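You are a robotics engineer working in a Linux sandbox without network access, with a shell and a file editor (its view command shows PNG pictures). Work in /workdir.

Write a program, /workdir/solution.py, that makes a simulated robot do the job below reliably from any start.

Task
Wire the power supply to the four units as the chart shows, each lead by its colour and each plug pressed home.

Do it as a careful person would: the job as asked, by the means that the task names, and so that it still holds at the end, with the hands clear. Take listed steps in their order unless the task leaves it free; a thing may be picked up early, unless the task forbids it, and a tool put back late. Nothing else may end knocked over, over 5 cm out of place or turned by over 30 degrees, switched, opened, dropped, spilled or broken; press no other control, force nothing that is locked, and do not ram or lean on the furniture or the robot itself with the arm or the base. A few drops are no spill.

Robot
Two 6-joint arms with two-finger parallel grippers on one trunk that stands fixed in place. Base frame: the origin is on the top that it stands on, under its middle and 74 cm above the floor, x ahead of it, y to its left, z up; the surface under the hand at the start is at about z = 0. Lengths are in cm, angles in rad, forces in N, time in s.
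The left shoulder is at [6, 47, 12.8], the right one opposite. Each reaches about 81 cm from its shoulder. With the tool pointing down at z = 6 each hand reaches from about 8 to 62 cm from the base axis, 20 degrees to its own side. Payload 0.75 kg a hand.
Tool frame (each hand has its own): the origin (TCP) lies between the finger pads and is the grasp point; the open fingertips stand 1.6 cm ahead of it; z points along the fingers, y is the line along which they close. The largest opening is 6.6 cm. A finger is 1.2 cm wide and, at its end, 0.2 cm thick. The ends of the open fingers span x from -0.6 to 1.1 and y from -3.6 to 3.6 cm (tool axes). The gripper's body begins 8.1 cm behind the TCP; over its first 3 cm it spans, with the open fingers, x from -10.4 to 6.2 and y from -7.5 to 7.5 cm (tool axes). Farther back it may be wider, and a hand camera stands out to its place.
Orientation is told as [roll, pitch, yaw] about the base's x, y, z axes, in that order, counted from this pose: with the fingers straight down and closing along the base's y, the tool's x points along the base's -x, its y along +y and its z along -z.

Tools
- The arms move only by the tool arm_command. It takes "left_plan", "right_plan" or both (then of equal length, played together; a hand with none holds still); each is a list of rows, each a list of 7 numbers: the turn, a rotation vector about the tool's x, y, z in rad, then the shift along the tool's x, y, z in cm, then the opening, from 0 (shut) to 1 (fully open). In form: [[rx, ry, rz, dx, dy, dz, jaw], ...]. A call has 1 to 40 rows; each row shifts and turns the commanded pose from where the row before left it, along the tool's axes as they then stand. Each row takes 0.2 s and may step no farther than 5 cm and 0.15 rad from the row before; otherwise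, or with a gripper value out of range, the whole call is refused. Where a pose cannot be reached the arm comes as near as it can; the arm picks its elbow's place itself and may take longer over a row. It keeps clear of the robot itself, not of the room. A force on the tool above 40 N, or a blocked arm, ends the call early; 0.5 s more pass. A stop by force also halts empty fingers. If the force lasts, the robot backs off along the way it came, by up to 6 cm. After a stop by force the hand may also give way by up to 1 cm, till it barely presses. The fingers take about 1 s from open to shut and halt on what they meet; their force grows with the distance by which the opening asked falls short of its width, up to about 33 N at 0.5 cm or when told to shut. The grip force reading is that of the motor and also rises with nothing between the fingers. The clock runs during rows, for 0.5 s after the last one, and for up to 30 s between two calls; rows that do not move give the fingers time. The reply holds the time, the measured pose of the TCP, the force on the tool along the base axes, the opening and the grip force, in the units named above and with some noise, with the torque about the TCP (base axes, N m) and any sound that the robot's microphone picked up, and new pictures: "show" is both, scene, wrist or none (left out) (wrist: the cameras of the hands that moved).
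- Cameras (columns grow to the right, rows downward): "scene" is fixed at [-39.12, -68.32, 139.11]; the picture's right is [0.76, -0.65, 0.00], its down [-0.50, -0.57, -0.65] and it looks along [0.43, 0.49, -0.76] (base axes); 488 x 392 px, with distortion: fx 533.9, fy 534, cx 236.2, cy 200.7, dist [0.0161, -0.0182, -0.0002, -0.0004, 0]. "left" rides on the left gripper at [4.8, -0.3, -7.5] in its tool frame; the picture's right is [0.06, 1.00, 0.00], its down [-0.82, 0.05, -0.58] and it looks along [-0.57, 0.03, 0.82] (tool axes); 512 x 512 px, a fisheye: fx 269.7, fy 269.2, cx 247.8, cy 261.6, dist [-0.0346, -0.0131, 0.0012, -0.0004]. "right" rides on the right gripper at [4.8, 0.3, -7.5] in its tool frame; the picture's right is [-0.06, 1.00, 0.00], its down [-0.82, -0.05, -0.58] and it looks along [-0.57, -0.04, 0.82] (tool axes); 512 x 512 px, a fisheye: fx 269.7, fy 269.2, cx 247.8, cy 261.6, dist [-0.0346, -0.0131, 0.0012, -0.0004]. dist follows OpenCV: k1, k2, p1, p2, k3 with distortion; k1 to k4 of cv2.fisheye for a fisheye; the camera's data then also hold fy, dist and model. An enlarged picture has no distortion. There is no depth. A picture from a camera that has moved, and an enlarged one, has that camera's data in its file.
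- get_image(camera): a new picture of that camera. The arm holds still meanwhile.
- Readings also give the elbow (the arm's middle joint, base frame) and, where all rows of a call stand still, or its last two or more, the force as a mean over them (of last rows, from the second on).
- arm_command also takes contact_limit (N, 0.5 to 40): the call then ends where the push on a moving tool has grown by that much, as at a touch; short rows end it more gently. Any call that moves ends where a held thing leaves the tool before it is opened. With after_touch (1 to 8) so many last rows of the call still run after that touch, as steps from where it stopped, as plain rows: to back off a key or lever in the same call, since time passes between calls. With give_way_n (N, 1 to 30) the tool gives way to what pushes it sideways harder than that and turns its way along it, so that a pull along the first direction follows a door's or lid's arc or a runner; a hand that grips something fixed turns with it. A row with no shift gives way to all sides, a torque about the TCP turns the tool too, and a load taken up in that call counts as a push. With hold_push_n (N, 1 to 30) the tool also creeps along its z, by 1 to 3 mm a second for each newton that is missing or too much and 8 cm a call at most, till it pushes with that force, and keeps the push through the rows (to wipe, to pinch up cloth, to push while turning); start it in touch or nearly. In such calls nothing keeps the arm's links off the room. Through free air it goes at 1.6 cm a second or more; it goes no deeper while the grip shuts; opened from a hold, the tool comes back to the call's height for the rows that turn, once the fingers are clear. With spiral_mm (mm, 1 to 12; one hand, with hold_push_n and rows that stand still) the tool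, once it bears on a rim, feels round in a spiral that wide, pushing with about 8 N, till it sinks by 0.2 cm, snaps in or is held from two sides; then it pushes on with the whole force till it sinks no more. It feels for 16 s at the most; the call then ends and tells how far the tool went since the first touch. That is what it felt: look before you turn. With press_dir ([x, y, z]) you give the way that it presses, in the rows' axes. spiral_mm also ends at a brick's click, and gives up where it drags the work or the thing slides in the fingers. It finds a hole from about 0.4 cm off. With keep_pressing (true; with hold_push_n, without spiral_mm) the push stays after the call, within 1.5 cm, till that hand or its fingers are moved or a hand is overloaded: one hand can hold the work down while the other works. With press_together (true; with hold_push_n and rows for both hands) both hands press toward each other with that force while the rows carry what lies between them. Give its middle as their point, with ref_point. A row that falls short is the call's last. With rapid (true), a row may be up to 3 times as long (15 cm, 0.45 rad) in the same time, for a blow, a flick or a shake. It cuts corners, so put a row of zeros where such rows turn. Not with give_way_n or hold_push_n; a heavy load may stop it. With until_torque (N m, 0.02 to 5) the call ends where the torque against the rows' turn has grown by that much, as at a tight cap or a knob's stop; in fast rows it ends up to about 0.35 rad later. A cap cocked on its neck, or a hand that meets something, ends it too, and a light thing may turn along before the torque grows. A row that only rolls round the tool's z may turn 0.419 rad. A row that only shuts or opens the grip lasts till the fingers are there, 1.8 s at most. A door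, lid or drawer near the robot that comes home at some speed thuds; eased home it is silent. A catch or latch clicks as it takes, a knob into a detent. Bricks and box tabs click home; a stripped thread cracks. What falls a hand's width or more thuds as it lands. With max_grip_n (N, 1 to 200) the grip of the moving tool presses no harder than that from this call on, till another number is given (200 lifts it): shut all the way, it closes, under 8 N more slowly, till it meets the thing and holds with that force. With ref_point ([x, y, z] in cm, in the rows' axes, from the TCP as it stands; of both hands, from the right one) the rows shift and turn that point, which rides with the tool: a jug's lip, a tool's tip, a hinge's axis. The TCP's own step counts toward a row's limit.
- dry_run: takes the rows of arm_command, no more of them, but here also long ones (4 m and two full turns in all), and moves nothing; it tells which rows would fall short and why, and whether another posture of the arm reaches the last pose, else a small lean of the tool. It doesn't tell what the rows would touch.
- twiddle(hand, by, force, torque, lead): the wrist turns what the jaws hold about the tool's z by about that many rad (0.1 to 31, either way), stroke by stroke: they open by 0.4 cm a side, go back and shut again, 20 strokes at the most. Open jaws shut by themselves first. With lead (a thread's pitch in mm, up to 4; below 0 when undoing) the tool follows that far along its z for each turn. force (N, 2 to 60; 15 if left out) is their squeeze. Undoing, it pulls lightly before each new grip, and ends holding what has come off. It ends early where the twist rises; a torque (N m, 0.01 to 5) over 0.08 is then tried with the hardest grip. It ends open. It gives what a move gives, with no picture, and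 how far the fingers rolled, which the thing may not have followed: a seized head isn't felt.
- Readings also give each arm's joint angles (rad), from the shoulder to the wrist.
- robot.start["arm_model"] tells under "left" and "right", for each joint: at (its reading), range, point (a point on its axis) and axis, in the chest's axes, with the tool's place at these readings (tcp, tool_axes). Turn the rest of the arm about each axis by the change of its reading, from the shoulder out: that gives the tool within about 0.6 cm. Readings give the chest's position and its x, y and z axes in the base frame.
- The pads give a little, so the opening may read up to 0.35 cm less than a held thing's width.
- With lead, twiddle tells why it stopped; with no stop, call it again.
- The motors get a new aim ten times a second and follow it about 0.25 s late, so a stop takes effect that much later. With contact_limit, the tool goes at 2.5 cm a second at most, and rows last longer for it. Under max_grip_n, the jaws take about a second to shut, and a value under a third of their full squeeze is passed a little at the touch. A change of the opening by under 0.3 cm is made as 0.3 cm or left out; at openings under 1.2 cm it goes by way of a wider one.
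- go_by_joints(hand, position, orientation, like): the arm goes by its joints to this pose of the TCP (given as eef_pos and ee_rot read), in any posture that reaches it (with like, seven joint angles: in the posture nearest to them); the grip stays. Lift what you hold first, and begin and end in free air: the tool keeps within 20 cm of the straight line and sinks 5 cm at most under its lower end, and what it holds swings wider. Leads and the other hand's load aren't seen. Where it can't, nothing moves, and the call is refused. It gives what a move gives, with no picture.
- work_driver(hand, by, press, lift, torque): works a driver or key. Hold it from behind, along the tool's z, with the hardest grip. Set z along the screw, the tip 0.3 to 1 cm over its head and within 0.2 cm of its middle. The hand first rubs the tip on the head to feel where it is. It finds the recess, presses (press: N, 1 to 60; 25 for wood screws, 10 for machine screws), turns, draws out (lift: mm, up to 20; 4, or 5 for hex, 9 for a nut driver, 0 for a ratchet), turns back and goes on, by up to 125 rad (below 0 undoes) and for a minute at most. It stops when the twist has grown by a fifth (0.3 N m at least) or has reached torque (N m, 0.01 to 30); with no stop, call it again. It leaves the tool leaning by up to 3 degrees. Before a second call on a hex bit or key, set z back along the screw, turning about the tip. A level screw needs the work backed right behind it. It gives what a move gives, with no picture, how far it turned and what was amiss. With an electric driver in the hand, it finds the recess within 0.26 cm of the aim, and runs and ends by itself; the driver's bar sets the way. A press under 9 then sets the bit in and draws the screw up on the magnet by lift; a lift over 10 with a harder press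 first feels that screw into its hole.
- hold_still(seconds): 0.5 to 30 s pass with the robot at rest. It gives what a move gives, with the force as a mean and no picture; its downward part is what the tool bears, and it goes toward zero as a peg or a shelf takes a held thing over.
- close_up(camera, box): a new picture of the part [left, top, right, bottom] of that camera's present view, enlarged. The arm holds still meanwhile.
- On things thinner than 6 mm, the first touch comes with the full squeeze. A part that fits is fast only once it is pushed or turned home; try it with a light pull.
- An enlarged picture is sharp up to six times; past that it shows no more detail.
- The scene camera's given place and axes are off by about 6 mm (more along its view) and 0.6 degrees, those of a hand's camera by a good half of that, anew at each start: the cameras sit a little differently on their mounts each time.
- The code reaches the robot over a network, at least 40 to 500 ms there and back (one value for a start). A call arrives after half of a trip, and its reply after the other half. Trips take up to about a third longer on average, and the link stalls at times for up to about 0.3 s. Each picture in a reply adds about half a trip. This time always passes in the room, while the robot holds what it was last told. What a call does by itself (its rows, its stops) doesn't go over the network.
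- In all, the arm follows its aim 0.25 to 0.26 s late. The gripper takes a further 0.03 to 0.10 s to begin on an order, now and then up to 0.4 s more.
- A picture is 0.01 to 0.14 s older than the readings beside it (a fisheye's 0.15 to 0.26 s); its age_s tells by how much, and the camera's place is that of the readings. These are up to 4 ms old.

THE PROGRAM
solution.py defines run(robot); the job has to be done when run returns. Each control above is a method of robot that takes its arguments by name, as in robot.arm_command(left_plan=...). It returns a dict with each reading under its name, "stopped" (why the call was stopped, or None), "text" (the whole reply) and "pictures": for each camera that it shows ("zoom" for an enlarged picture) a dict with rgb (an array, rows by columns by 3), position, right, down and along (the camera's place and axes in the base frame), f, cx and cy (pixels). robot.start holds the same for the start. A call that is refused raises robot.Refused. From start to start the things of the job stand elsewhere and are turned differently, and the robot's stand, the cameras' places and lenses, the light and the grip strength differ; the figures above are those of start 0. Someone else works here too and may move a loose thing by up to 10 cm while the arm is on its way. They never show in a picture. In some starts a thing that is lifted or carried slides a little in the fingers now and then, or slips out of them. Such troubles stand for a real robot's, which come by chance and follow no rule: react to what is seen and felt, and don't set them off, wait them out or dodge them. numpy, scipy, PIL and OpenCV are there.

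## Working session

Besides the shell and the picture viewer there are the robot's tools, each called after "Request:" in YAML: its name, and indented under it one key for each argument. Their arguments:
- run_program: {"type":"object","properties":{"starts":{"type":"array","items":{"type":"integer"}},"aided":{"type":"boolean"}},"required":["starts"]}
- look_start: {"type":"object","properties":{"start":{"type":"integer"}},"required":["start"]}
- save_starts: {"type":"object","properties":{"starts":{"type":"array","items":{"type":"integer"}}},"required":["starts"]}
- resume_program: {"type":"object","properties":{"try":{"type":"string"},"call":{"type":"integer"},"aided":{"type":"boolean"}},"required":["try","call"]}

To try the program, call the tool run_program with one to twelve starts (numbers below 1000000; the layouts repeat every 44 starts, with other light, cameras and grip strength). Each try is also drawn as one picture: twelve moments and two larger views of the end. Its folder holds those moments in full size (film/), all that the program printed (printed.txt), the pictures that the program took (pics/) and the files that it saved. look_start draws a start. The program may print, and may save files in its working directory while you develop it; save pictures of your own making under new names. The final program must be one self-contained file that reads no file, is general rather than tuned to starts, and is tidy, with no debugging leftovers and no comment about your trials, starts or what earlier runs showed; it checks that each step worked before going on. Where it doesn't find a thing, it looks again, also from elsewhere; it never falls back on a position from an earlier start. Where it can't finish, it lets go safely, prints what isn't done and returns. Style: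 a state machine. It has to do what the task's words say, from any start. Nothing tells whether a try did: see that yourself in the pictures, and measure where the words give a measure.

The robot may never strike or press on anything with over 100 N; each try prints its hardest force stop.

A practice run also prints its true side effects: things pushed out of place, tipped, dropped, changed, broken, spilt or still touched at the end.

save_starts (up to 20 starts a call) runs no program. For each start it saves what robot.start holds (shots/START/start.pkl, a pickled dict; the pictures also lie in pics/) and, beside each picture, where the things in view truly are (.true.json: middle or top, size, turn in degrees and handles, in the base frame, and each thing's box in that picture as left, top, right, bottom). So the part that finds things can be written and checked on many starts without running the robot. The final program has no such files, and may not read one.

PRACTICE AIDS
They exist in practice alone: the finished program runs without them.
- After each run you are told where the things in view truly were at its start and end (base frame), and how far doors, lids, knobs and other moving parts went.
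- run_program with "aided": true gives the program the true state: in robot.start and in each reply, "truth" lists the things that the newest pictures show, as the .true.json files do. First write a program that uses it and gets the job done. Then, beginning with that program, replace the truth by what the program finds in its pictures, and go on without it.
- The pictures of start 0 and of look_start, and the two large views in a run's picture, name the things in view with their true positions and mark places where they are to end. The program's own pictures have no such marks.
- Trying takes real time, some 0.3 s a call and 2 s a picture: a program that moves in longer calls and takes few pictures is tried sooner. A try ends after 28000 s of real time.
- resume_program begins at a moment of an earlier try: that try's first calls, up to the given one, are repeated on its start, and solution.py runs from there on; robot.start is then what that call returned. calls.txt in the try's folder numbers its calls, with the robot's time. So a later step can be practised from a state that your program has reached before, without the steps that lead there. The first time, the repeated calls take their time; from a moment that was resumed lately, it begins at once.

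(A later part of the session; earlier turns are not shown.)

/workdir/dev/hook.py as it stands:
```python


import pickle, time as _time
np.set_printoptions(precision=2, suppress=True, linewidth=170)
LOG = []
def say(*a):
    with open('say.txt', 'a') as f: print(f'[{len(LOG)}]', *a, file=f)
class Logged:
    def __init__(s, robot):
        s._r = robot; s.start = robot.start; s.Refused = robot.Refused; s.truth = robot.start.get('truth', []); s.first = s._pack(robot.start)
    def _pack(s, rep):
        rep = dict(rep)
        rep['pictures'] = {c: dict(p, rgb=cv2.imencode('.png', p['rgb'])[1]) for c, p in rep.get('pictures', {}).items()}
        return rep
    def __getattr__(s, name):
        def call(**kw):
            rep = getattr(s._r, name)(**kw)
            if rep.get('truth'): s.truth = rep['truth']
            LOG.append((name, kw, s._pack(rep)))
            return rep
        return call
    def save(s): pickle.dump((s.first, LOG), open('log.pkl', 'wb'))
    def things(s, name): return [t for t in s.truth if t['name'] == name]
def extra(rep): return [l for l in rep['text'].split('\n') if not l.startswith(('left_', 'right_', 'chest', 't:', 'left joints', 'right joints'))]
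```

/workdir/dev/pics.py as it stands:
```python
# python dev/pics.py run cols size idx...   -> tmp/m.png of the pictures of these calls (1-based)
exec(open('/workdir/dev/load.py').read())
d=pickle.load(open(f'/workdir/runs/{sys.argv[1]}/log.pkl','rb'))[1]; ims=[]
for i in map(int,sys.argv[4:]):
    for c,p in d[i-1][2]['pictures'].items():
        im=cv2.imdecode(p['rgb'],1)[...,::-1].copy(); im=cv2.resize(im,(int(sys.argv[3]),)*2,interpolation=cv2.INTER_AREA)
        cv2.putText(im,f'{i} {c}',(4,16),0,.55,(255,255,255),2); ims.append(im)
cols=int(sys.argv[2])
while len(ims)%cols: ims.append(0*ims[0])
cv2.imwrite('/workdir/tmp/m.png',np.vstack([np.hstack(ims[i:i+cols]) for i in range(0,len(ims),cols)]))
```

```bash
cd /workdir; cat > dev/brief.sh <<'EOF'
#!/bin/bash
# brief trace of a run
grep -E "plan (left|right)|SETBACK|landing|pecked|seated|picked|== regrip|Error|Trace" /workdir/runs/$1/say.txt | sed -e "s/\['stops so far[^]]*\]//" | cut -c1-${2:-190}
EOF
chmod +x dev/brief.sh; dev/brief.sh 019_start15; echo; dev/brief.sh 019_start2
```

```text
[34] plan left 52 cost 5.2 [33.53 32.57  0.65] HEATER
[48]   picked 1.14 [-0.15  0.15  1.39] ax[ 0.8 -0.   0.6] s0.97
[51]   landing [array([16.99,  8.58,  0.  ])]
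[61]   pecked 0.41
[73]   seated HEATER [30.32  0.73  5.95] ax[ 0.07  0.08 -1.  ] s0.97 gap 0.01 dist 16 TRUE [29.9, 0.9, 6.0] y-43 t1 [17.9, 0.6, 0.7] y45 t88
[77] plan right 52 cost 11.0 [18.31  0.59  0.73] C
[89]   picked 1.17 [ 0.11 -0.1   1.58] ax[0.85 0.   0.53] s0.96
[90]   landing [array([18.31,  0.59,  0.73])]
[100]   pecked 0.40
[113]   seated C [40.31  6.64  5.96] ax[-0.01  0.   -1.  ] s0.97 gap 0.01 dist 17 TRUE [29.9, 0.9, 6.0] y-43 t1 [39.8, 6.7, 6.0] y128 t0
[122] plan left 52 cost 4.9 [37.97 43.67  0.56] PUMP
[133]   picked 1.1 [-0.01 -0.01  1.72] ax[ 0.82 -0.    0.57] s0.97
[136]   landing [array([43.01, 31.52,  0.  ])]
[150]   pecked 0.36
[162]   seated PUMP [32.22 20.57  5.93] ax[-0.13 -0.02 -0.99] s0.96 gap 0.00 dist 16 TRUE [31.5, 20.6, 6.0] y101 t0 [35.6, 26.0, 1.1] y70 t67
[169]   seated PUMP [31.96 20.58  5.88] ax[ 0.01  0.03 -1.  ] s0.93 gap -0.07 dist 25 TRUE [31.5, 20.6, 6.0] y101 t0 [35.6, 26.0, 1.1] y70 t67
[173] plan left 105 cost 6.9 [36.07 25.89  1.  ] [44.77 33.33  0.64]
[184]   picked 1.12 [ 0.25 -0.09  1.56] ax[ 0.97 -0.   -0.24] s0.92
[197]   seated PUMP [32.08 20.59  6.04] ax[ 0.01  0.04 -1.  ] s0.96 gap 0.09 dist 25 TRUE [31.5, 20.6, 6.0] y101 t0 [43.0, 32.0, 0.9] y154 t76
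[201] plan left 52 cost 3.1 [43.51 31.9   0.86] B
[215]   picked 1.14 [0.15 0.08 0.91] ax[0.83 0.02 0.55] s0.96
[216]   landing [array([43.51, 31.9 ,  0.86])]
[229]   pecked 0.36
[241]   seated B [41.04 13.33  6.  ] ax[-0.09 -0.09 -0.99] s0.97 gap 0.07 dist 15 TRUE [31.5, 20.6, 6.0] y101 t0 [40.4, 13.3, 6.0] y93 t0
[246] plan right 52 cost 8.8 [ 18.91 -16.95   0.63] BRUSH
[263]   picked 1.14 [0.07 0.07 1.18] ax[ 0.79 -0.    0.62] s0.97
[266]   landing [array([16.55, 18.02,  0.  ])]
[276]   pecked 0.59
[287]   seated BRUSH [31.49 14.13  6.01] ax[-0.04 -0.05 -1.  ] s0.88 gap 0.07 dist 16 TRUE [24.9, 17.6, 1.4] y71 t58 [31.0, 14.1, 6.0] y140 t0
[292] !! SETBACK make_plan the green plug is out of the hands' reach []
[299]   seated BRUSH [31.45 14.    5.87] ax[ 0.    0.04 -1.  ] s0.97 gap -0.07 dist 25 TRUE [24.9, 17.6, 1.4] y71 t58 [31.0, 14.1, 6.0] y140 t0
[306]   seated BRUSH [31.57 14.01  5.91] ax[-0.02  0.04 -1.  ] s0.97 gap -0.03 dist 25 TRUE [24.9, 17.6, 1.4] y71 t58 [31.0, 14.1, 6.0] y140 t0
[310] !! SETBACK make_plan the green plug is out of the hands' reach []
[316]   seated BRUSH [31.58 13.94  5.88] ax[-0.04  0.11 -0.99] s0.97 gap -0.05 dist 23 TRUE [24.9, 17.6, 1.4] y71 t58 [31.0, 14.1, 6.0] y140 t0
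[325] plan right 52 cost 7.4 [ 29.42 -11.82   0.56] LAMP
[336]   picked 1.14 [0.12 0.19 1.44] ax[ 0.81 -0.    0.58] s0.97
[339]   landing [array([15.97, 11.47,  0.  ])]
[351]   pecked 0.41
[363]   seated LAMP None dist 16 TRUE [22.0, 18.8, 1.1] y68 t65 [30.4, 7.5, 6.0] y-175 t0
[367]   seated LAMP [30.98  7.46  5.99] ax[-0.02  0.03 -1.  ] s0.96 gap 0.05 dist 25 TRUE [22.0, 18.8, 1.1] y68 t65 [30.4, 7.5, 6.0] y-175 t0
[371] plan left 64 cost 5.2 [22.49 18.8   1.13] A
[382]   picked 1.17 [0.28 0.18 1.46] ax[ 0.9  -0.01  0.43] s0.96
[383]   landing [array([22.49, 18.8 ,  1.13])]
[396]   pecked 0.42
[408]   seated A [41.45 19.73  5.91] ax[ 0.02  0.01 -1.  ] s0.83 gap -0.04 dist 24 TRUE [40.9, 19.9, 6.0] y-38 t2 [30.4, 7.5, 6.0] y-175 t0
[412] !! SETBACK make_plan the green plug is out of the hands' reach []
[419]   seated BRUSH [31.54 14.    6.02] ax[-0.    0.03 -1.  ] s0.97 gap 0.07 dist 25 TRUE [24.9, 17.7, 1.4] y79 t58 [31.0, 14.1, 6.0] y139 t0
[426]   seated BRUSH [31.55 14.    5.93] ax[-0.02  0.05 -1.  ] s0.97 gap -0.02 dist 25 TRUE [24.9, 17.7, 1.4] y79 t58 [31.0, 14.1, 6.0] y139 t0
[430] !! SETBACK make_plan the green plug is out of the hands' reach []
[436]   seated BRUSH [31.61 13.83  5.86] ax[-0.06  0.16 -0.99] s0.97 gap -0.07 dist 23 TRUE [24.9, 17.7, 1.4] y79 t58 [31.0, 14.1, 6.0] y139 t0
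[443]   seated BRUSH [31.56 13.99  5.88] ax[-0.02  0.05 -1.  ] s0.97 gap -0.06 dist 25 TRUE [24.9, 17.7, 1.4] y79 t58 [31.0, 14.1, 6.0] y139 t0
[446]   seated PUMP [32.15 20.61  6.03] ax[-0.03  0.02 -1.  ] s0.95 gap 0.08 dist 25 TRUE [31.5, 20.6, 6.0] y101 t1 [40.4, 13.3, 6.0] y93 t0
[448]   seated BRUSH [31.63 13.88  5.86] ax[-0.05  0.14 -0.99] s0.97 gap -0.07 dist 29 TRUE [24.9, 17.7, 1.4] y79 t58 [31.0, 14.1, 6.0] y139 t0
[450]   seated A [41.67 19.75  5.88] ax[-0.13  0.05 -0.99] s0.83 gap -0.06 dist 30 TRUE [40.9, 19.9, 6.0] y-38 t2 [30.4, 7.5, 6.0] y-175 t0
[453]   seated B [40.93 13.13  5.95] ax[-0.    0.06 -1.  ] s0.95 gap 0.01 dist 25 TRUE [31.5, 20.6, 6.0] y101 t1 [40.4, 13.3, 6.0] y93 t0
[455]   seated C [40.34  6.45  5.87] ax[-0.    0.14 -0.99] s0.93 gap -0.06 dist 30 TRUE [29.9, 0.8, 6.0] y-42 t2 [39.8, 6.7, 6.0] y126 t0
[457]   seated LAMP [31.04  7.6   6.04] ax[-0.05 -0.12 -0.99] s0.89 gap 0.11 dist 31 TRUE [40.9, 19.9, 6.0] y-38 t2 [30.4, 7.5, 6.0] y-175 t0
[460]   seated HEATER [30.42  0.76  6.03] ax[-0.02  0.09 -1.  ] s0.97 gap 0.09 dist 25 TRUE [29.9, 0.8, 6.0] y-42 t2 [39.8, 6.7, 6.0] y126 t0

[34] plan left 44 cost 6.3 [21.58 32.29  0.73] HEATER
[45]   picked 1.13 [-0.06  0.08  1.36] ax[ 0.71 -0.    0.7 ] s0.97
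[48]   landing [array([18.77, 10.29,  0.  ])]
[58]   pecked 0.49
[70]   seated HEATER [32.16  2.42  5.94] ax[ 0.07  0.07 -1.  ] s0.97 gap 0.00 dist 17 TRUE [32.4, 2.5, 6.0] y-48 t0 [19.9, 1.0, 0.7] y58 t85
[74] !! SETBACK make_plan the yellow plug is out of the hands' reach []
[78] !! SETBACK make_plan the yellow plug is out of the hands' reach []
[85] !! SETBACK make_plan the yellow plug is out of the hands' reach []
[92]   seated HEATER [32.2   2.41  5.91] ax[ 0.03  0.06 -1.  ] s0.96 gap -0.04 dist 24 TRUE [32.4, 2.5, 6.0] y-48 t0 [19.9, 1.0, 0.7] y58 t85
[96] !! SETBACK make_plan the yellow plug is out of the hands' reach []
[103]   seated HEATER [32.22  2.42  5.91] ax[-0.01  0.06 -1.  ] s0.97 gap -0.03 dist 25 TRUE [32.4, 2.5, 6.0] y-48 t0 [19.9, 1.0, 0.7] y58 t85
[107] plan left 52 cost 4.8 [22.81 40.74  0.79] PUMP
[118]   picked 1.15 [0.04 0.07 1.51] ax[ 0.81 -0.    0.58] s0.97
[121]   landing [array([43.77, 33.21,  0.  ])]
[134]   pecked 0.48
[147]   seated PUMP [33.   22.28  5.95] ax[-0.14 -0.01 -0.99] s0.91 gap 0.02 dist 17 TRUE [46.1, 32.3, 1.3] y-17 t62 [33.0, 22.3, 6.0] y91 t0
[151] plan left 52 cost 2.5 [45.76 32.3   1.24] B
[165]   picked 1.15 [-0.06  0.26  0.83] ax[0.76 0.01 0.65] s0.97
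[166]   landing [array([45.76, 32.3 ,  1.24])]
[177]   pecked 0.38
[188]   seated B [42.12 15.46  6.  ] ax[-0.06 -0.05 -1.  ] s0.97 gap 0.06 dist 17 TRUE [42.2, 15.4, 6.0] y-59 t0 [33.0, 22.3, 6.0] y90 t0
[200]   seated HEATER [32.15  2.53  6.02] ax[ 0. -0. -1.] s0.77 gap 0.07 dist 25 TRUE [32.4, 2.5, 6.0] y-48 t0 [19.9, 1.0, 0.7] y58 t85
[204] plan right 52 cost 7.6 [ 23.16 -11.74   0.9 ] D
[215]   picked 1.13 [0.06 0.01 1.56] ax[ 0.82 -0.01  0.57] s0.97
[218]   landing [array([30.66, -8.72,  0.  ])]
[228]   pecked 0.78
[240]   seated D [41.45  2.36  5.95] ax[ 0.06 -0.12 -0.99] s0.92 gap 0.02 dist 17 TRUE [30.1, 1.6, 5.3] y141 t90 [41.8, 2.2, 6.0] y-153 t0
[252] plan right 105 cost 9.4 [30.    1.72  5.24] [ 28.91 -10.47   0.64]
[261] !! SETBACK pick the green plug lies too close to something []
[268] plan right 105 cost 9.7 [30.02  1.8   5.22] [ 28.89 -10.47   0.64]
[270] !! SETBACK pick the green plug lies too close to something []
[274] plan right 105 cost 10.0 [30.03  1.84  5.18] [ 28.88 -10.46   0.64]
[278] !! SETBACK pick the green plug lies too close to something []
[285] plan right 105 cost 9.8 [30.    1.82  5.21] [ 28.88 -10.45   0.64]
[287] !! SETBACK pick the green plug lies too close to something []
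[291] plan left 64 cost 9.6 [20.05 -1.33  0.57] A
[309]   picked 1.15 [0.03 0.13 1.48] ax[ 0.91 -0.01  0.41] s0.96
[310] !! SETBACK carry the left arm was stopped 
[326]   seated HEATER [27.77  5.73  6.11] ax[-0.01  0.   -1.  ] s0.96 gap 0.17 dist 22 TRUE [27.9, 5.7, 6.0] y-60 t0 [21.1, 4.5, 1.1] y17 t66
[328]   seated D [37.    3.42  5.9 ] ax[-0.09  0.02 -1.  ] s0.97 gap -0.04 dist 28 TRUE [25.3, 5.6, 5.3] y131 t90 [37.0, 3.4, 6.0] y-165 t0
[335]   seated D [36.98  3.42  5.89] ax[-0.03  0.01 -1.  ] s0.97 gap -0.06 dist 24 TRUE [25.3, 5.6, 5.3] y131 t90 [37.0, 3.4, 6.0] y-165 t0
[342]   seated D [36.96  3.46  5.88] ax[-0.04 -0.   -1.  ] s0.97 gap -0.07 dist 24 TRUE [25.3, 5.6, 5.3] y131 t90 [37.0, 3.4, 6.0] y-165 t0
[349]   seated D [36.98  3.42  5.9 ] ax[-0.03  0.02 -1.  ] s0.97 gap -0.04 dist 24 TRUE [25.3, 5.6, 5.3] y131 t90 [37.0, 3.4, 6.0] y-165 t0
[356]   seated D [37.    3.41  5.86] ax[-0.04  0.01 -1.  ] s0.97 gap -0.09 dist 24 TRUE [25.3, 5.6, 5.3] y131 t90 [37.0, 3.4, 6.0] y-165 t0
[360] plan left 90 cost 10.2 [20.96  4.47  1.22] [18.77 21.24  0.64]
[370] !! SETBACK pick the fingers did not close on the yellow plug alone 
[380]   seated HEATER [27.89  5.71  5.92] ax[-0.09  0.01 -1.  ] s0.96 gap -0.02 dist 24 TRUE [27.9, 5.7, 6.0] y-60 t0 [21.1, 4.5, 1.1] y20 t66
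[383]   seated D [36.96  3.5   5.87] ax[-0.05 -0.   -1.  ] s0.96 gap -0.07 dist 25 TRUE [25.3, 5.6, 5.3] y131 t90 [37.0, 3.4, 6.0] y-165 t0
[389]   seated D None dist 25 TRUE [25.3, 5.6, 5.3] y131 t90 [37.0, 3.4, 6.0] y-165 t0
[392]   seated D [36.92  3.34  5.82] ax[-0.    0.02 -1.  ] s0.68 gap -0.12 dist 24 TRUE [25.3, 5.6, 5.3] y131 t90 [37.0, 3.4, 6.0] y-165 t0
[399]   seated D [36.92  3.29  5.69] ax[-0.05  0.02 -1.  ] s0.96 gap -0.25 dist 25 TRUE [25.3, 5.6, 5.3] y131 t90 [37.0, 3.4, 6.0] y-165 t0
[406]   seated D [36.92  3.37  6.  ] ax[-0.  0. -1.] s0.71 gap 0.05 dist 25 TRUE [25.3, 5.6, 5.3] y131 t90 [37.0, 3.4, 6.0] y-165 t0
[413]   seated D [36.96  3.33  5.72] ax[-0.06  0.02 -1.  ] s0.97 gap -0.22 dist 24 TRUE [25.3, 5.6, 5.3] y131 t90 [37.0, 3.4, 6.0] y-165 t0
[420]   seated D [36.9   3.4   5.99] ax[-0. -0. -1.] s0.61 gap 0.04 dist 24 TRUE [25.3, 5.6, 5.3] y131 t90 [37.0, 3.4, 6.0] y-165 t0
[424] plan right 105 cost 10.2 [25.14  5.58  5.25] [30.88 -7.    0.64]
[434] !! SETBACK pick the green plug lies too close to something 
[445]   seated D [36.9   3.39  5.92] ax[-0.    0.02 -1.  ] s0.63 gap -0.02 dist 24 TRUE [25.3, 5.6, 5.3] y131 t90 [37.0, 3.4, 6.0] y-165 t0
[449] plan right 105 cost 10.6 [25.14  5.61  5.21] [30.87 -6.98  0.64]
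[470]   picked 1.15 [0.29 0.18 1.04] ax[ 0.97  0.   -0.26] s0.92
[482]   seated HEATER None dist 22 TRUE [28.0, 5.8, 6.0] y-59 t2 [17.2, 4.1, 0.8] y65 t86
[486]   seated HEATER [27.78  5.68  6.01] ax[-0.02  0.02 -1.  ] s0.91 gap 0.07 dist 25 TRUE [28.0, 5.8, 6.0] y-59 t2 [17.2, 4.1, 0.8] y65 t86
[490] plan left 58 cost 6.9 [32.   -1.52  1.31] BRUSH
[492] !! SETBACK pick the green plug lies too close to something 
[501]   seated D [36.98  3.36  5.88] ax[-0.05  0.05 -1.  ] s0.96 gap -0.06 dist 22 TRUE [32.4, -1.4, 1.0] y162 t74 [37.0, 3.4, 6.0] y-165 t0
[505] plan left 44 cost 6.6 [7.75 7.37 0.84] A
[516]   picked 1.15 [0.05 0.09 1.35] ax[ 0.7  -0.    0.72] s0.97
[517] !! SETBACK carry the left arm was stopped ['heard: rip, thud, thud', 'stops so far: 1, the hardest at 40 N', 'stopped in row 17 (left hand): the held thing left the tool; the commanded
[520] !! SETBACK recover the left arm was stopped ['left hand out of reach, approached as far as the arm can: row 3 (row 3: joint 5 at its end (1 is at the shoulder); short by 1.7 cm and 0.0
[521] !! SETBACK find_plugs the left arm has no free way 
```

View /workdir/runs/019_start0/film.png

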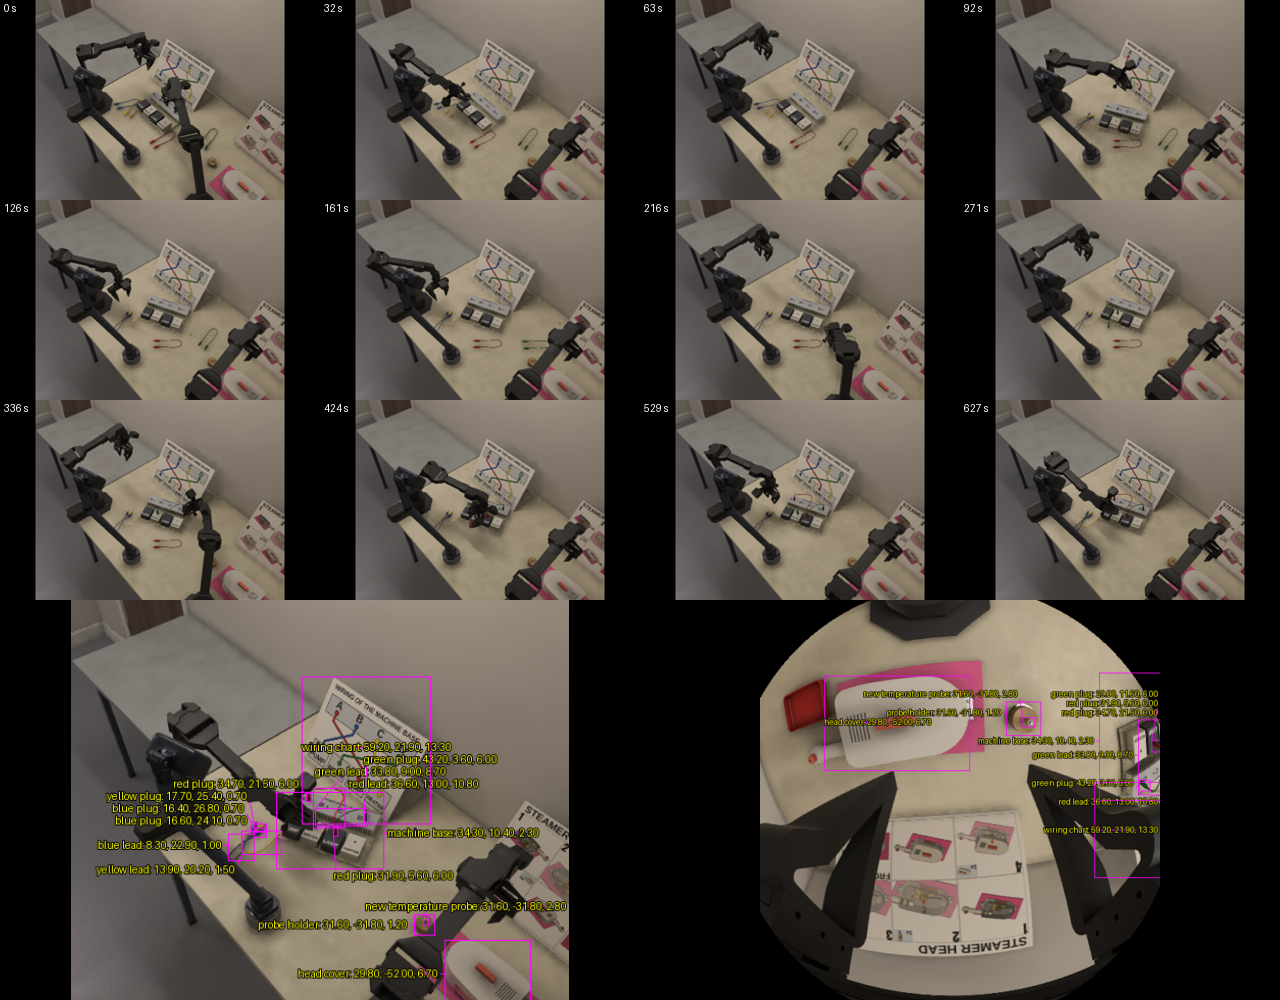

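```bash
cd /workdir; sed -n '1,200p' runs/019_start0/say.txt | grep -v note | cut -c1-420 | sed -n '18,48p'; sed -n '30,56p' runs/019_start0/calls.txt | cut -c1-150; grep -A3 "^\[310\] !!" runs/019_start2/say.txt | cut -c1-500; grep "^\[517\] !!" runs/019_start2/say.txt; python dev/pics.py 019_start0 3 512 30 32 34 36 56 58; cp tmp/m.png tmp/m0.png; python dev/pics.py 019_start2 3 512 23 25 289 291 315 317
```

```text
[27] look right marks 13 tool [22.16 -9.24 23.5 ] resid [-0.07  0.09  0.04]
[30] look left marks 15 tool [28.37 39.97 23.38] resid [-0.17 -0.18 -0.  ]
[32] look left marks 19 tool [14.2  33.64 20.02] resid [ 0.04  0.08 -0.11]
[32] == choose_lead None t=67 wall=134
[32] == find_plugs yellow t=67 wall=134
[34] look left marks 6 tool [15.56 25.36 13.79] resid [ 0.03 -0.19 -0.3 ]
[36] look left marks 18 tool [20.88 32.11 11.95] resid [0.18 0.08 0.13]
[36] == make_plan yellow t=74 wall=148
[36] plan left 58 cost 5.8 [16.69 27.34  0.57] HEATER
[36] == pick yellow t=74 wall=149
[38]   loose [16.79 27.45  0.54] ax[-0.96 -0.27 -0.09] s0.97 inhand [0.01 0.46 8.84] F 5.4 TRUE [16.4, 27.5, 0.6] y105 t90 [17.3, 23.6, 0.6] y103 t90
[40]   loose [16.73 27.43  0.64] ax[-0.96 -0.26 -0.13] s0.97 inhand [ 0.45 -0.11  3.74] F -0.7 TRUE [16.4, 27.5, 0.6] y105 t90 [17.3, 23.6, 0.6] y103 t90
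[45]   loose [16.79 27.53  0.64] ax[-0.96 -0.27 -0.  ] s0.97 inhand [0.03 0.22 1.4 ] F 5.5 TRUE [16.4, 27.5, 0.6] y105 t90 [17.3, 23.6, 0.6] y103 t90
[48]   loose [16.78 27.52  0.64] ax[-0.96 -0.27 -0.03] s0.97 inhand [-0.04 -0.11  1.03] F 4.8 TRUE [16.4, 27.5, 0.6] y105 t90 [17.3, 23.6, 0.6] y103 t90
[49]     grip 0.0 1.15 [17.2  27.88  1.51]
[50]   picked 1.15 [-0.04 -0.11  1.03] ax[ 0.85 -0.01  0.53] s0.97
[50] == carry yellow t=87 wall=188
[51] !! SETBACK carry the left arm was stopped ['heard: rip, thud', 'stopped in row 17 (left hand): the held thing left the tool; the commanded pose is now the measured one']
[51] == recover yellow t=92 wall=222
[52]     relax ["stopped in row 2 (left hand): the force on the tool changed by as much as was asked; the commanded pose now lies on the row's line, as far along as the tool got"] [33.11  4.77 31.17] [-1.  2. -2.]
[53]     grip 2.6 2.59 [33.12  4.7  31.2 ]
[54] == choose_lead yellow t=95 wall=248
[54] == find_plugs yellow t=95 wall=248
[57] look left marks 0 tool [23.57 23.71 11.45] resid [ 0.  0. -0.]
[59] look left marks 27 tool [16.18 29.   13.65] resid [ 0.13 -0.02  0.12]
[59] == make_plan yellow t=102 wall=297
[59] plan left 52 cost 8.7 [17.11 23.29  1.55] HEATER
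[59] == pick yellow t=102 wall=298
[61]   loose [17.86 23.63  0.64] ax[ 0.97 -0.26 -0.03] s0.95 inhand [-0.18  0.07  9.8 ] F 4.1 TRUE [17.3, 23.6, 0.8] y74 t84 [23.6, 2.3, -1.1] y-150 t177
[63]   loose [17.87 23.66  0.64] ax[ 0.97 -0.25 -0.07] s0.95 inhand [0.22 0.21 4.6 ] F 2.2 TRUE [17.3, 23.6, 0.8] y74 t84 [24.4, 1.8, -1.1] y-148 t175
[68]   loose [18.   24.35  0.64] ax[ 0.98 -0.15 -0.1 ] s0.95 inhand [-0.15 -0.68  2.21] F 11.7 TRUE [17.5, 24.3, 0.8] y79 t85 [25.7, -0.4, -1.0] y-145 t179
30 64.4 s get_image
31 66.8 s arm_command
32 66.9 s get_image
33 71.1 s arm_command
34 71.2 s get_image
35 73.8 s arm_command
36 73.8 s get_image
37 78.6 s arm_command
38 78.7 s get_image
39 80.4 s arm_command
40 80.4 s get_image
41 81.3 s arm_command
42 82.1 s arm_command
43 82.8 s arm_command
44 82.9 s get_image
45 83.1 s close_up
46 84.1 s arm_command
47 84.2 s get_image
48 84.3 s close_up
49 85.7 s arm_command
50 87.1 s arm_command
51 91.7 s arm_command
52 92.7 s arm_command
53 93.8 s arm_command
54 95.2 s arm_command
55 96.0 s go_by_joints
56 99.0 s arm_command
[310] !! SETBACK carry the left arm was stopped ['stops so far: 1, the hardest at 40 N', 'stopped in row 9 (left hand): the force on the tool passed its limit at 40 N (the readings are from after the stop); the commanded pose is now the measured one']
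[310] == recover red t=547 wall=1527
[311]     relax ['stops so far: 1, the hardest at 40 N', "stopped in row 1 (left hand): the force on the tool changed by as much as was asked; the commanded pose now lies on the row's line, as far along as the tool got"] [19.94  4.91 24.36] [ 0.4  2.  -3.7]
[312] == relay red t=549 wall=1542
[517] !! SETBACK carry the left arm was stopped ['heard: rip, thud, thud', 'stops so far: 1, the hardest at 40 N', 'stopped in row 17 (left hand): the held thing left the tool; the commanded pose is now the measured one']
```

View /workdir/tmp/m0.png

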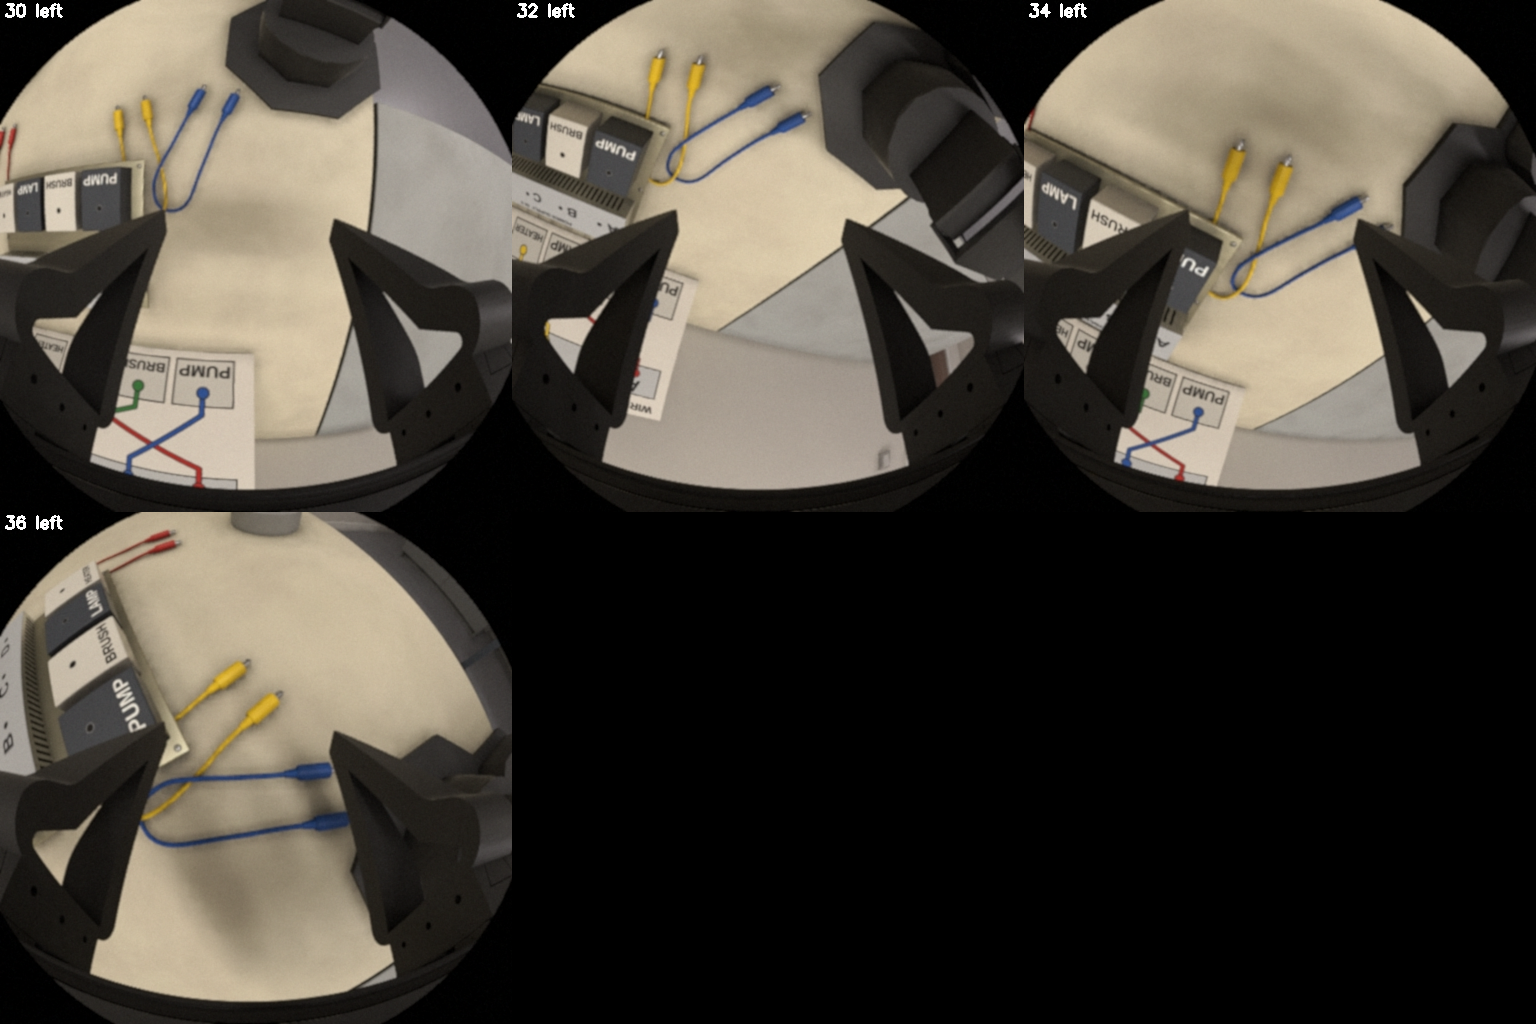

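View /workdir/tmp/m.png

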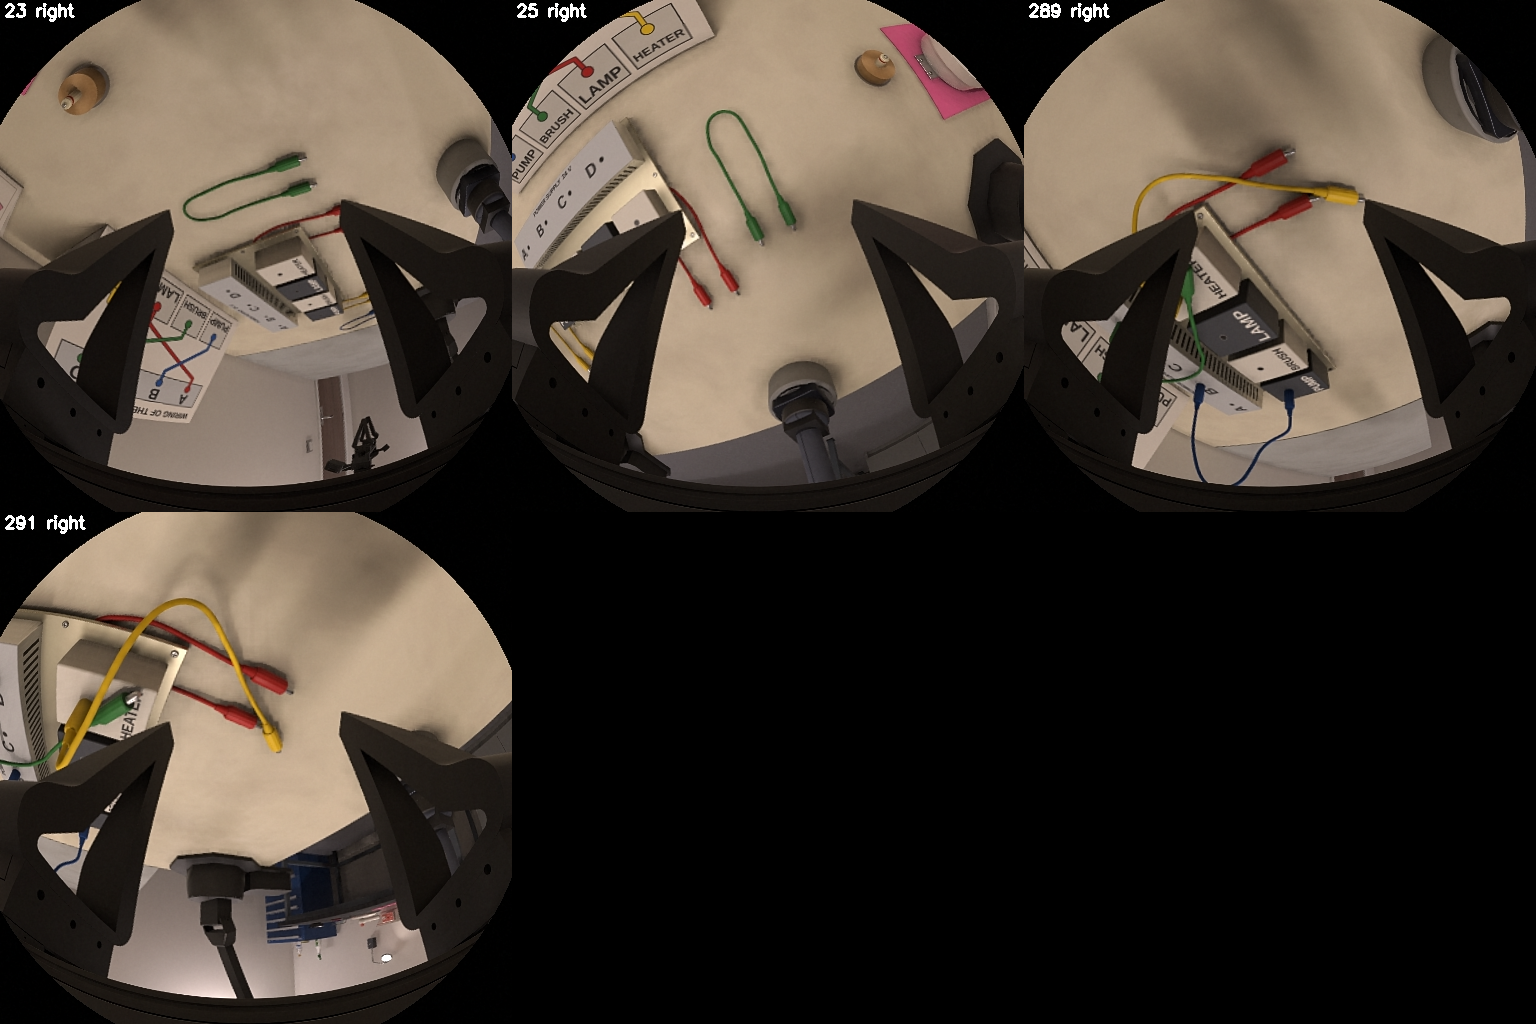

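```bash
cd /workdir && ls -la . src dev runs | head -150 && wc -l src/* && cat build.sh
```

```text
.:
total 160
drwxr-xr-x  9 agent agent   4096 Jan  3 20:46 .
drwxr-xr-x 22 root  root    4096 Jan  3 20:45 ..
-rwxr-xr-x  1 agent agent    380 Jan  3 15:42 build.sh
drwxr-xr-x  2 agent agent   4096 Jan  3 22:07 dev
-rw-r--r--  1 agent agent    658 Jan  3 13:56 mont.py
drwxr-xr-x  2 agent agent   4096 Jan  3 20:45 pics
drwxr-xr-x 29 agent agent   4096 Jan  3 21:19 runs
drwxr-xr-x 22 agent agent   4096 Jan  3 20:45 shots
-rw-r--r--  1 agent agent 112706 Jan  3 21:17 solution.py
drwxr-xr-x  2 agent agent   4096 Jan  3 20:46 src
drwxr-xr-x  3 agent agent   4096 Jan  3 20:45 start0
drwxr-xr-x  3 agent agent   4096 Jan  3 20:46 tmp
-rw-r--r--  1 agent agent    981 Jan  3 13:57 truth.py

dev:
total 176
drwxr-xr-x 2 agent agent 4096 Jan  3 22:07 .
drwxr-xr-x 9 agent agent 4096 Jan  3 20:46 ..
-rwxr-xr-x 1 agent agent  205 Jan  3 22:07 brief.sh
-rw-r--r-- 1 agent agent  687 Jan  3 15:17 common.py
-rw-r--r-- 1 agent agent 1420 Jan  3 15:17 e1.py
-rw-r--r-- 1 agent agent  853 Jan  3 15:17 e10.py
-rw-r--r-- 1 agent agent 1178 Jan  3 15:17 e11.py
-rw-r--r-- 1 agent agent 1509 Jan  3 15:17 e2.py
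-rw-r--r-- 1 agent agent 1049 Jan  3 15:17 e3.py
-rw-r--r-- 1 agent agent  488 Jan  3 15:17 e4.py
-rw-r--r-- 1 agent agent 1509 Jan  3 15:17 e5.py
-rw-r--r-- 1 agent agent  564 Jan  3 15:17 e6.py
-rw-r--r-- 1 agent agent 2715 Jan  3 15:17 e7.py
-rw-r--r-- 1 agent agent 1200 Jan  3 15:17 e8.py
-rw-r--r-- 1 agent agent  571 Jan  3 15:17 e9.py
-rw-r--r-- 1 agent agent  466 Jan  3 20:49 edit.py
-rw-r--r-- 1 agent agent  548 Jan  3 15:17 geo.py
-rw-r--r-- 1 agent agent 1095 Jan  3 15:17 hook.py
-rw-r--r-- 1 agent agent 2946 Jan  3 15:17 lib0.py
-rw-r--r-- 1 agent agent 2364 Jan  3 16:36 load.py
-rw-r--r-- 1 agent agent  665 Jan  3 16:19 pics.py
-rw-r--r-- 1 agent agent 1481 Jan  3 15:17 t_base.py
-rw-r--r-- 1 agent agent 1974 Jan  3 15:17 t_cal.py
-rw-r--r-- 1 agent agent 1621 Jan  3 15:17 t_chart.py
-rw-r--r-- 1 agent agent 1157 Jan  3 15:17 t_col.py
-rw-r--r-- 1 agent agent  657 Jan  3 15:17 t_dim.py
-rw-r--r-- 1 agent agent 4392 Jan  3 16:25 t_edge.py
-rw-r--r-- 1 agent agent 1406 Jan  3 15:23 t_feas.py
-rw-r--r-- 1 agent agent 2182 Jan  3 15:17 t_fing.py
-rw-r--r-- 1 agent agent 1142 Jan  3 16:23 t_give.py
-rw-r--r-- 1 agent agent 1371 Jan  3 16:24 t_held.py
-rw-r--r-- 1 agent agent  809 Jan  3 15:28 t_map.py
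-rw-r--r-- 1 agent agent 1243 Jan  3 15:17 t_plug.py
-rw-r--r-- 1 agent agent  826 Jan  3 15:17 t_seek.py
-rw-r--r-- 1 agent agent 4836 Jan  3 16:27 t_shape.py
-rw-r--r-- 1 agent agent 1114 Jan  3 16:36 t_sharp.py
-rw-r--r-- 1 agent agent  956 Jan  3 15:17 t_slack.py
-rw-r--r-- 1 agent agent 1774 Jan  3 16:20 t_stiff.py
-rw-r--r-- 1 agent agent 2065 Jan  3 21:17 t_tac.py
-rw-r--r-- 1 agent agent 1190 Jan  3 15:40 t_x.py
-rw-r--r-- 1 agent agent 5931 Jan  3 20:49 trace.py

runs:
total 116
drwxr-xr-x 29 agent agent 4096 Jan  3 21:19 .
drwxr-xr-x  9 agent agent 4096 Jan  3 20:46 ..
drwxr-xr-x  3 agent agent 4096 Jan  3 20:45 002_start1
drwxr-xr-x  2 agent agent 4096 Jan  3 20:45 003_start0
drwxr-xr-x  2 agent agent 4096 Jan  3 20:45 004_start15
drwxr-xr-x  2 agent agent 4096 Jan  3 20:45 005_start15
drwxr-xr-x  2 agent agent 4096 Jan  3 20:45 006_start15
drwxr-xr-x  2 agent agent 4096 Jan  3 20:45 007_start10
drwxr-xr-x  2 agent agent 4096 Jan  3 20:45 007_start12
drwxr-xr-x  2 agent agent 4096 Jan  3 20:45 007_start15
drwxr-xr-x  2 agent agent 4096 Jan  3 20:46 008_start1
drwxr-xr-x  2 agent agent 4096 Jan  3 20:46 008_start11
drwxr-xr-x  2 agent agent 4096 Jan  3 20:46 008_start15
drwxr-xr-x  2 agent agent 4096 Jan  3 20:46 008_start2
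drwxr-xr-x  2 agent agent 4096 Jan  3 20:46 009_start15
drwxr-xr-x  2 agent agent 4096 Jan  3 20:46 010_start15
drwxr-xr-x  2 agent agent 4096 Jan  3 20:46 011_start15
drwxr-xr-x  2 agent agent 4096 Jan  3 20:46 012_start15
drwxr-xr-x  2 agent agent 4096 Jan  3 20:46 013_start15
drwxr-xr-x  2 agent agent 4096 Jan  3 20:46 014_start15
drwxr-xr-x  2 agent agent 4096 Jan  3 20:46 015_start15
drwxr-xr-x  2 agent agent 4096 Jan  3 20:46 016_start15
drwxr-xr-x  2 agent agent 4096 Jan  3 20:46 017_start15
drwxr-xr-x  4 agent agent 4096 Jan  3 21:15 018_start15
drwxr-xr-x  4 agent agent 4096 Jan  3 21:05 018_start3
drwxr-xr-x  4 agent agent 4096 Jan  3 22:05 019_start0
drwxr-xr-x  4 agent agent 4096 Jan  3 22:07 019_start1
drwxr-xr-x  4 agent agent 4096 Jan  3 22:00 019_start15
drwxr-xr-x  4 agent agent 4096 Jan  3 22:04 019_start2

src:
total 136
drwxr-xr-x 2 agent agent  4096 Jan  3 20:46 .
drwxr-xr-x 9 agent agent  4096 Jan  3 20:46 ..
-rw-r--r-- 1 agent agent  2859 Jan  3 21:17 10_geometry.py
-rw-r--r-- 1 agent agent  6511 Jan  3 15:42 20_view.py
-rw-r--r-- 1 agent agent  9661 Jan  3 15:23 30_base.py
-rw-r--r-- 1 agent agent  2834 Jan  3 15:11 35_chart.py
-rw-r--r-- 1 agent agent 13263 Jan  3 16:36 40_plug.py
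-rw-r--r-- 1 agent agent  3036 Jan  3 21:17 50_kinematics.py
-rw-r--r-- 1 agent agent  3209 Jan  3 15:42 55_calibration.py
-rw-r--r-- 1 agent agent  5357 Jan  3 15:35 60_room.py
-rw-r--r-- 1 agent agent 12561 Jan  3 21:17 65_planner.py
-rw-r--r-- 1 agent agent  7838 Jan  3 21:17 67_tactics.py
-rw-r--r-- 1 agent agent  6574 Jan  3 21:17 70_arm.py
-rw-r--r-- 1 agent agent  5533 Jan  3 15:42 75_cell.py
-rw-r--r-- 1 agent agent 26426 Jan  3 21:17 80_job.py
   100 src/10_geometry.py
   122 src/20_view.py
   180 src/30_base.py
    58 src/35_chart.py
   239 src/40_plug.py
    60 src/50_kinematics.py
    71 src/55_calibration.py
   103 src/60_room.py
   228 src/65_planner.py
   139 src/67_tactics.py
   149 src/70_arm.py
   107 src/75_cell.py
   552 src/80_job.py
  2108 total
#!/bin/bash
# build.sh [python lines]  -> traced dev build;  build.sh final -> clean build
cd /workdir
if [ "$1" = final ]; then cat src/*.py > solution.py; else cat src/*.py dev/hook.py dev/trace.py > solution.py; for l in "$@"; do echo "$l" >> solution.py; done; fi
python -m pyflakes solution.py 2>/dev/null | head; python -c "import ast;ast.parse(open('solution.py').read())"
```

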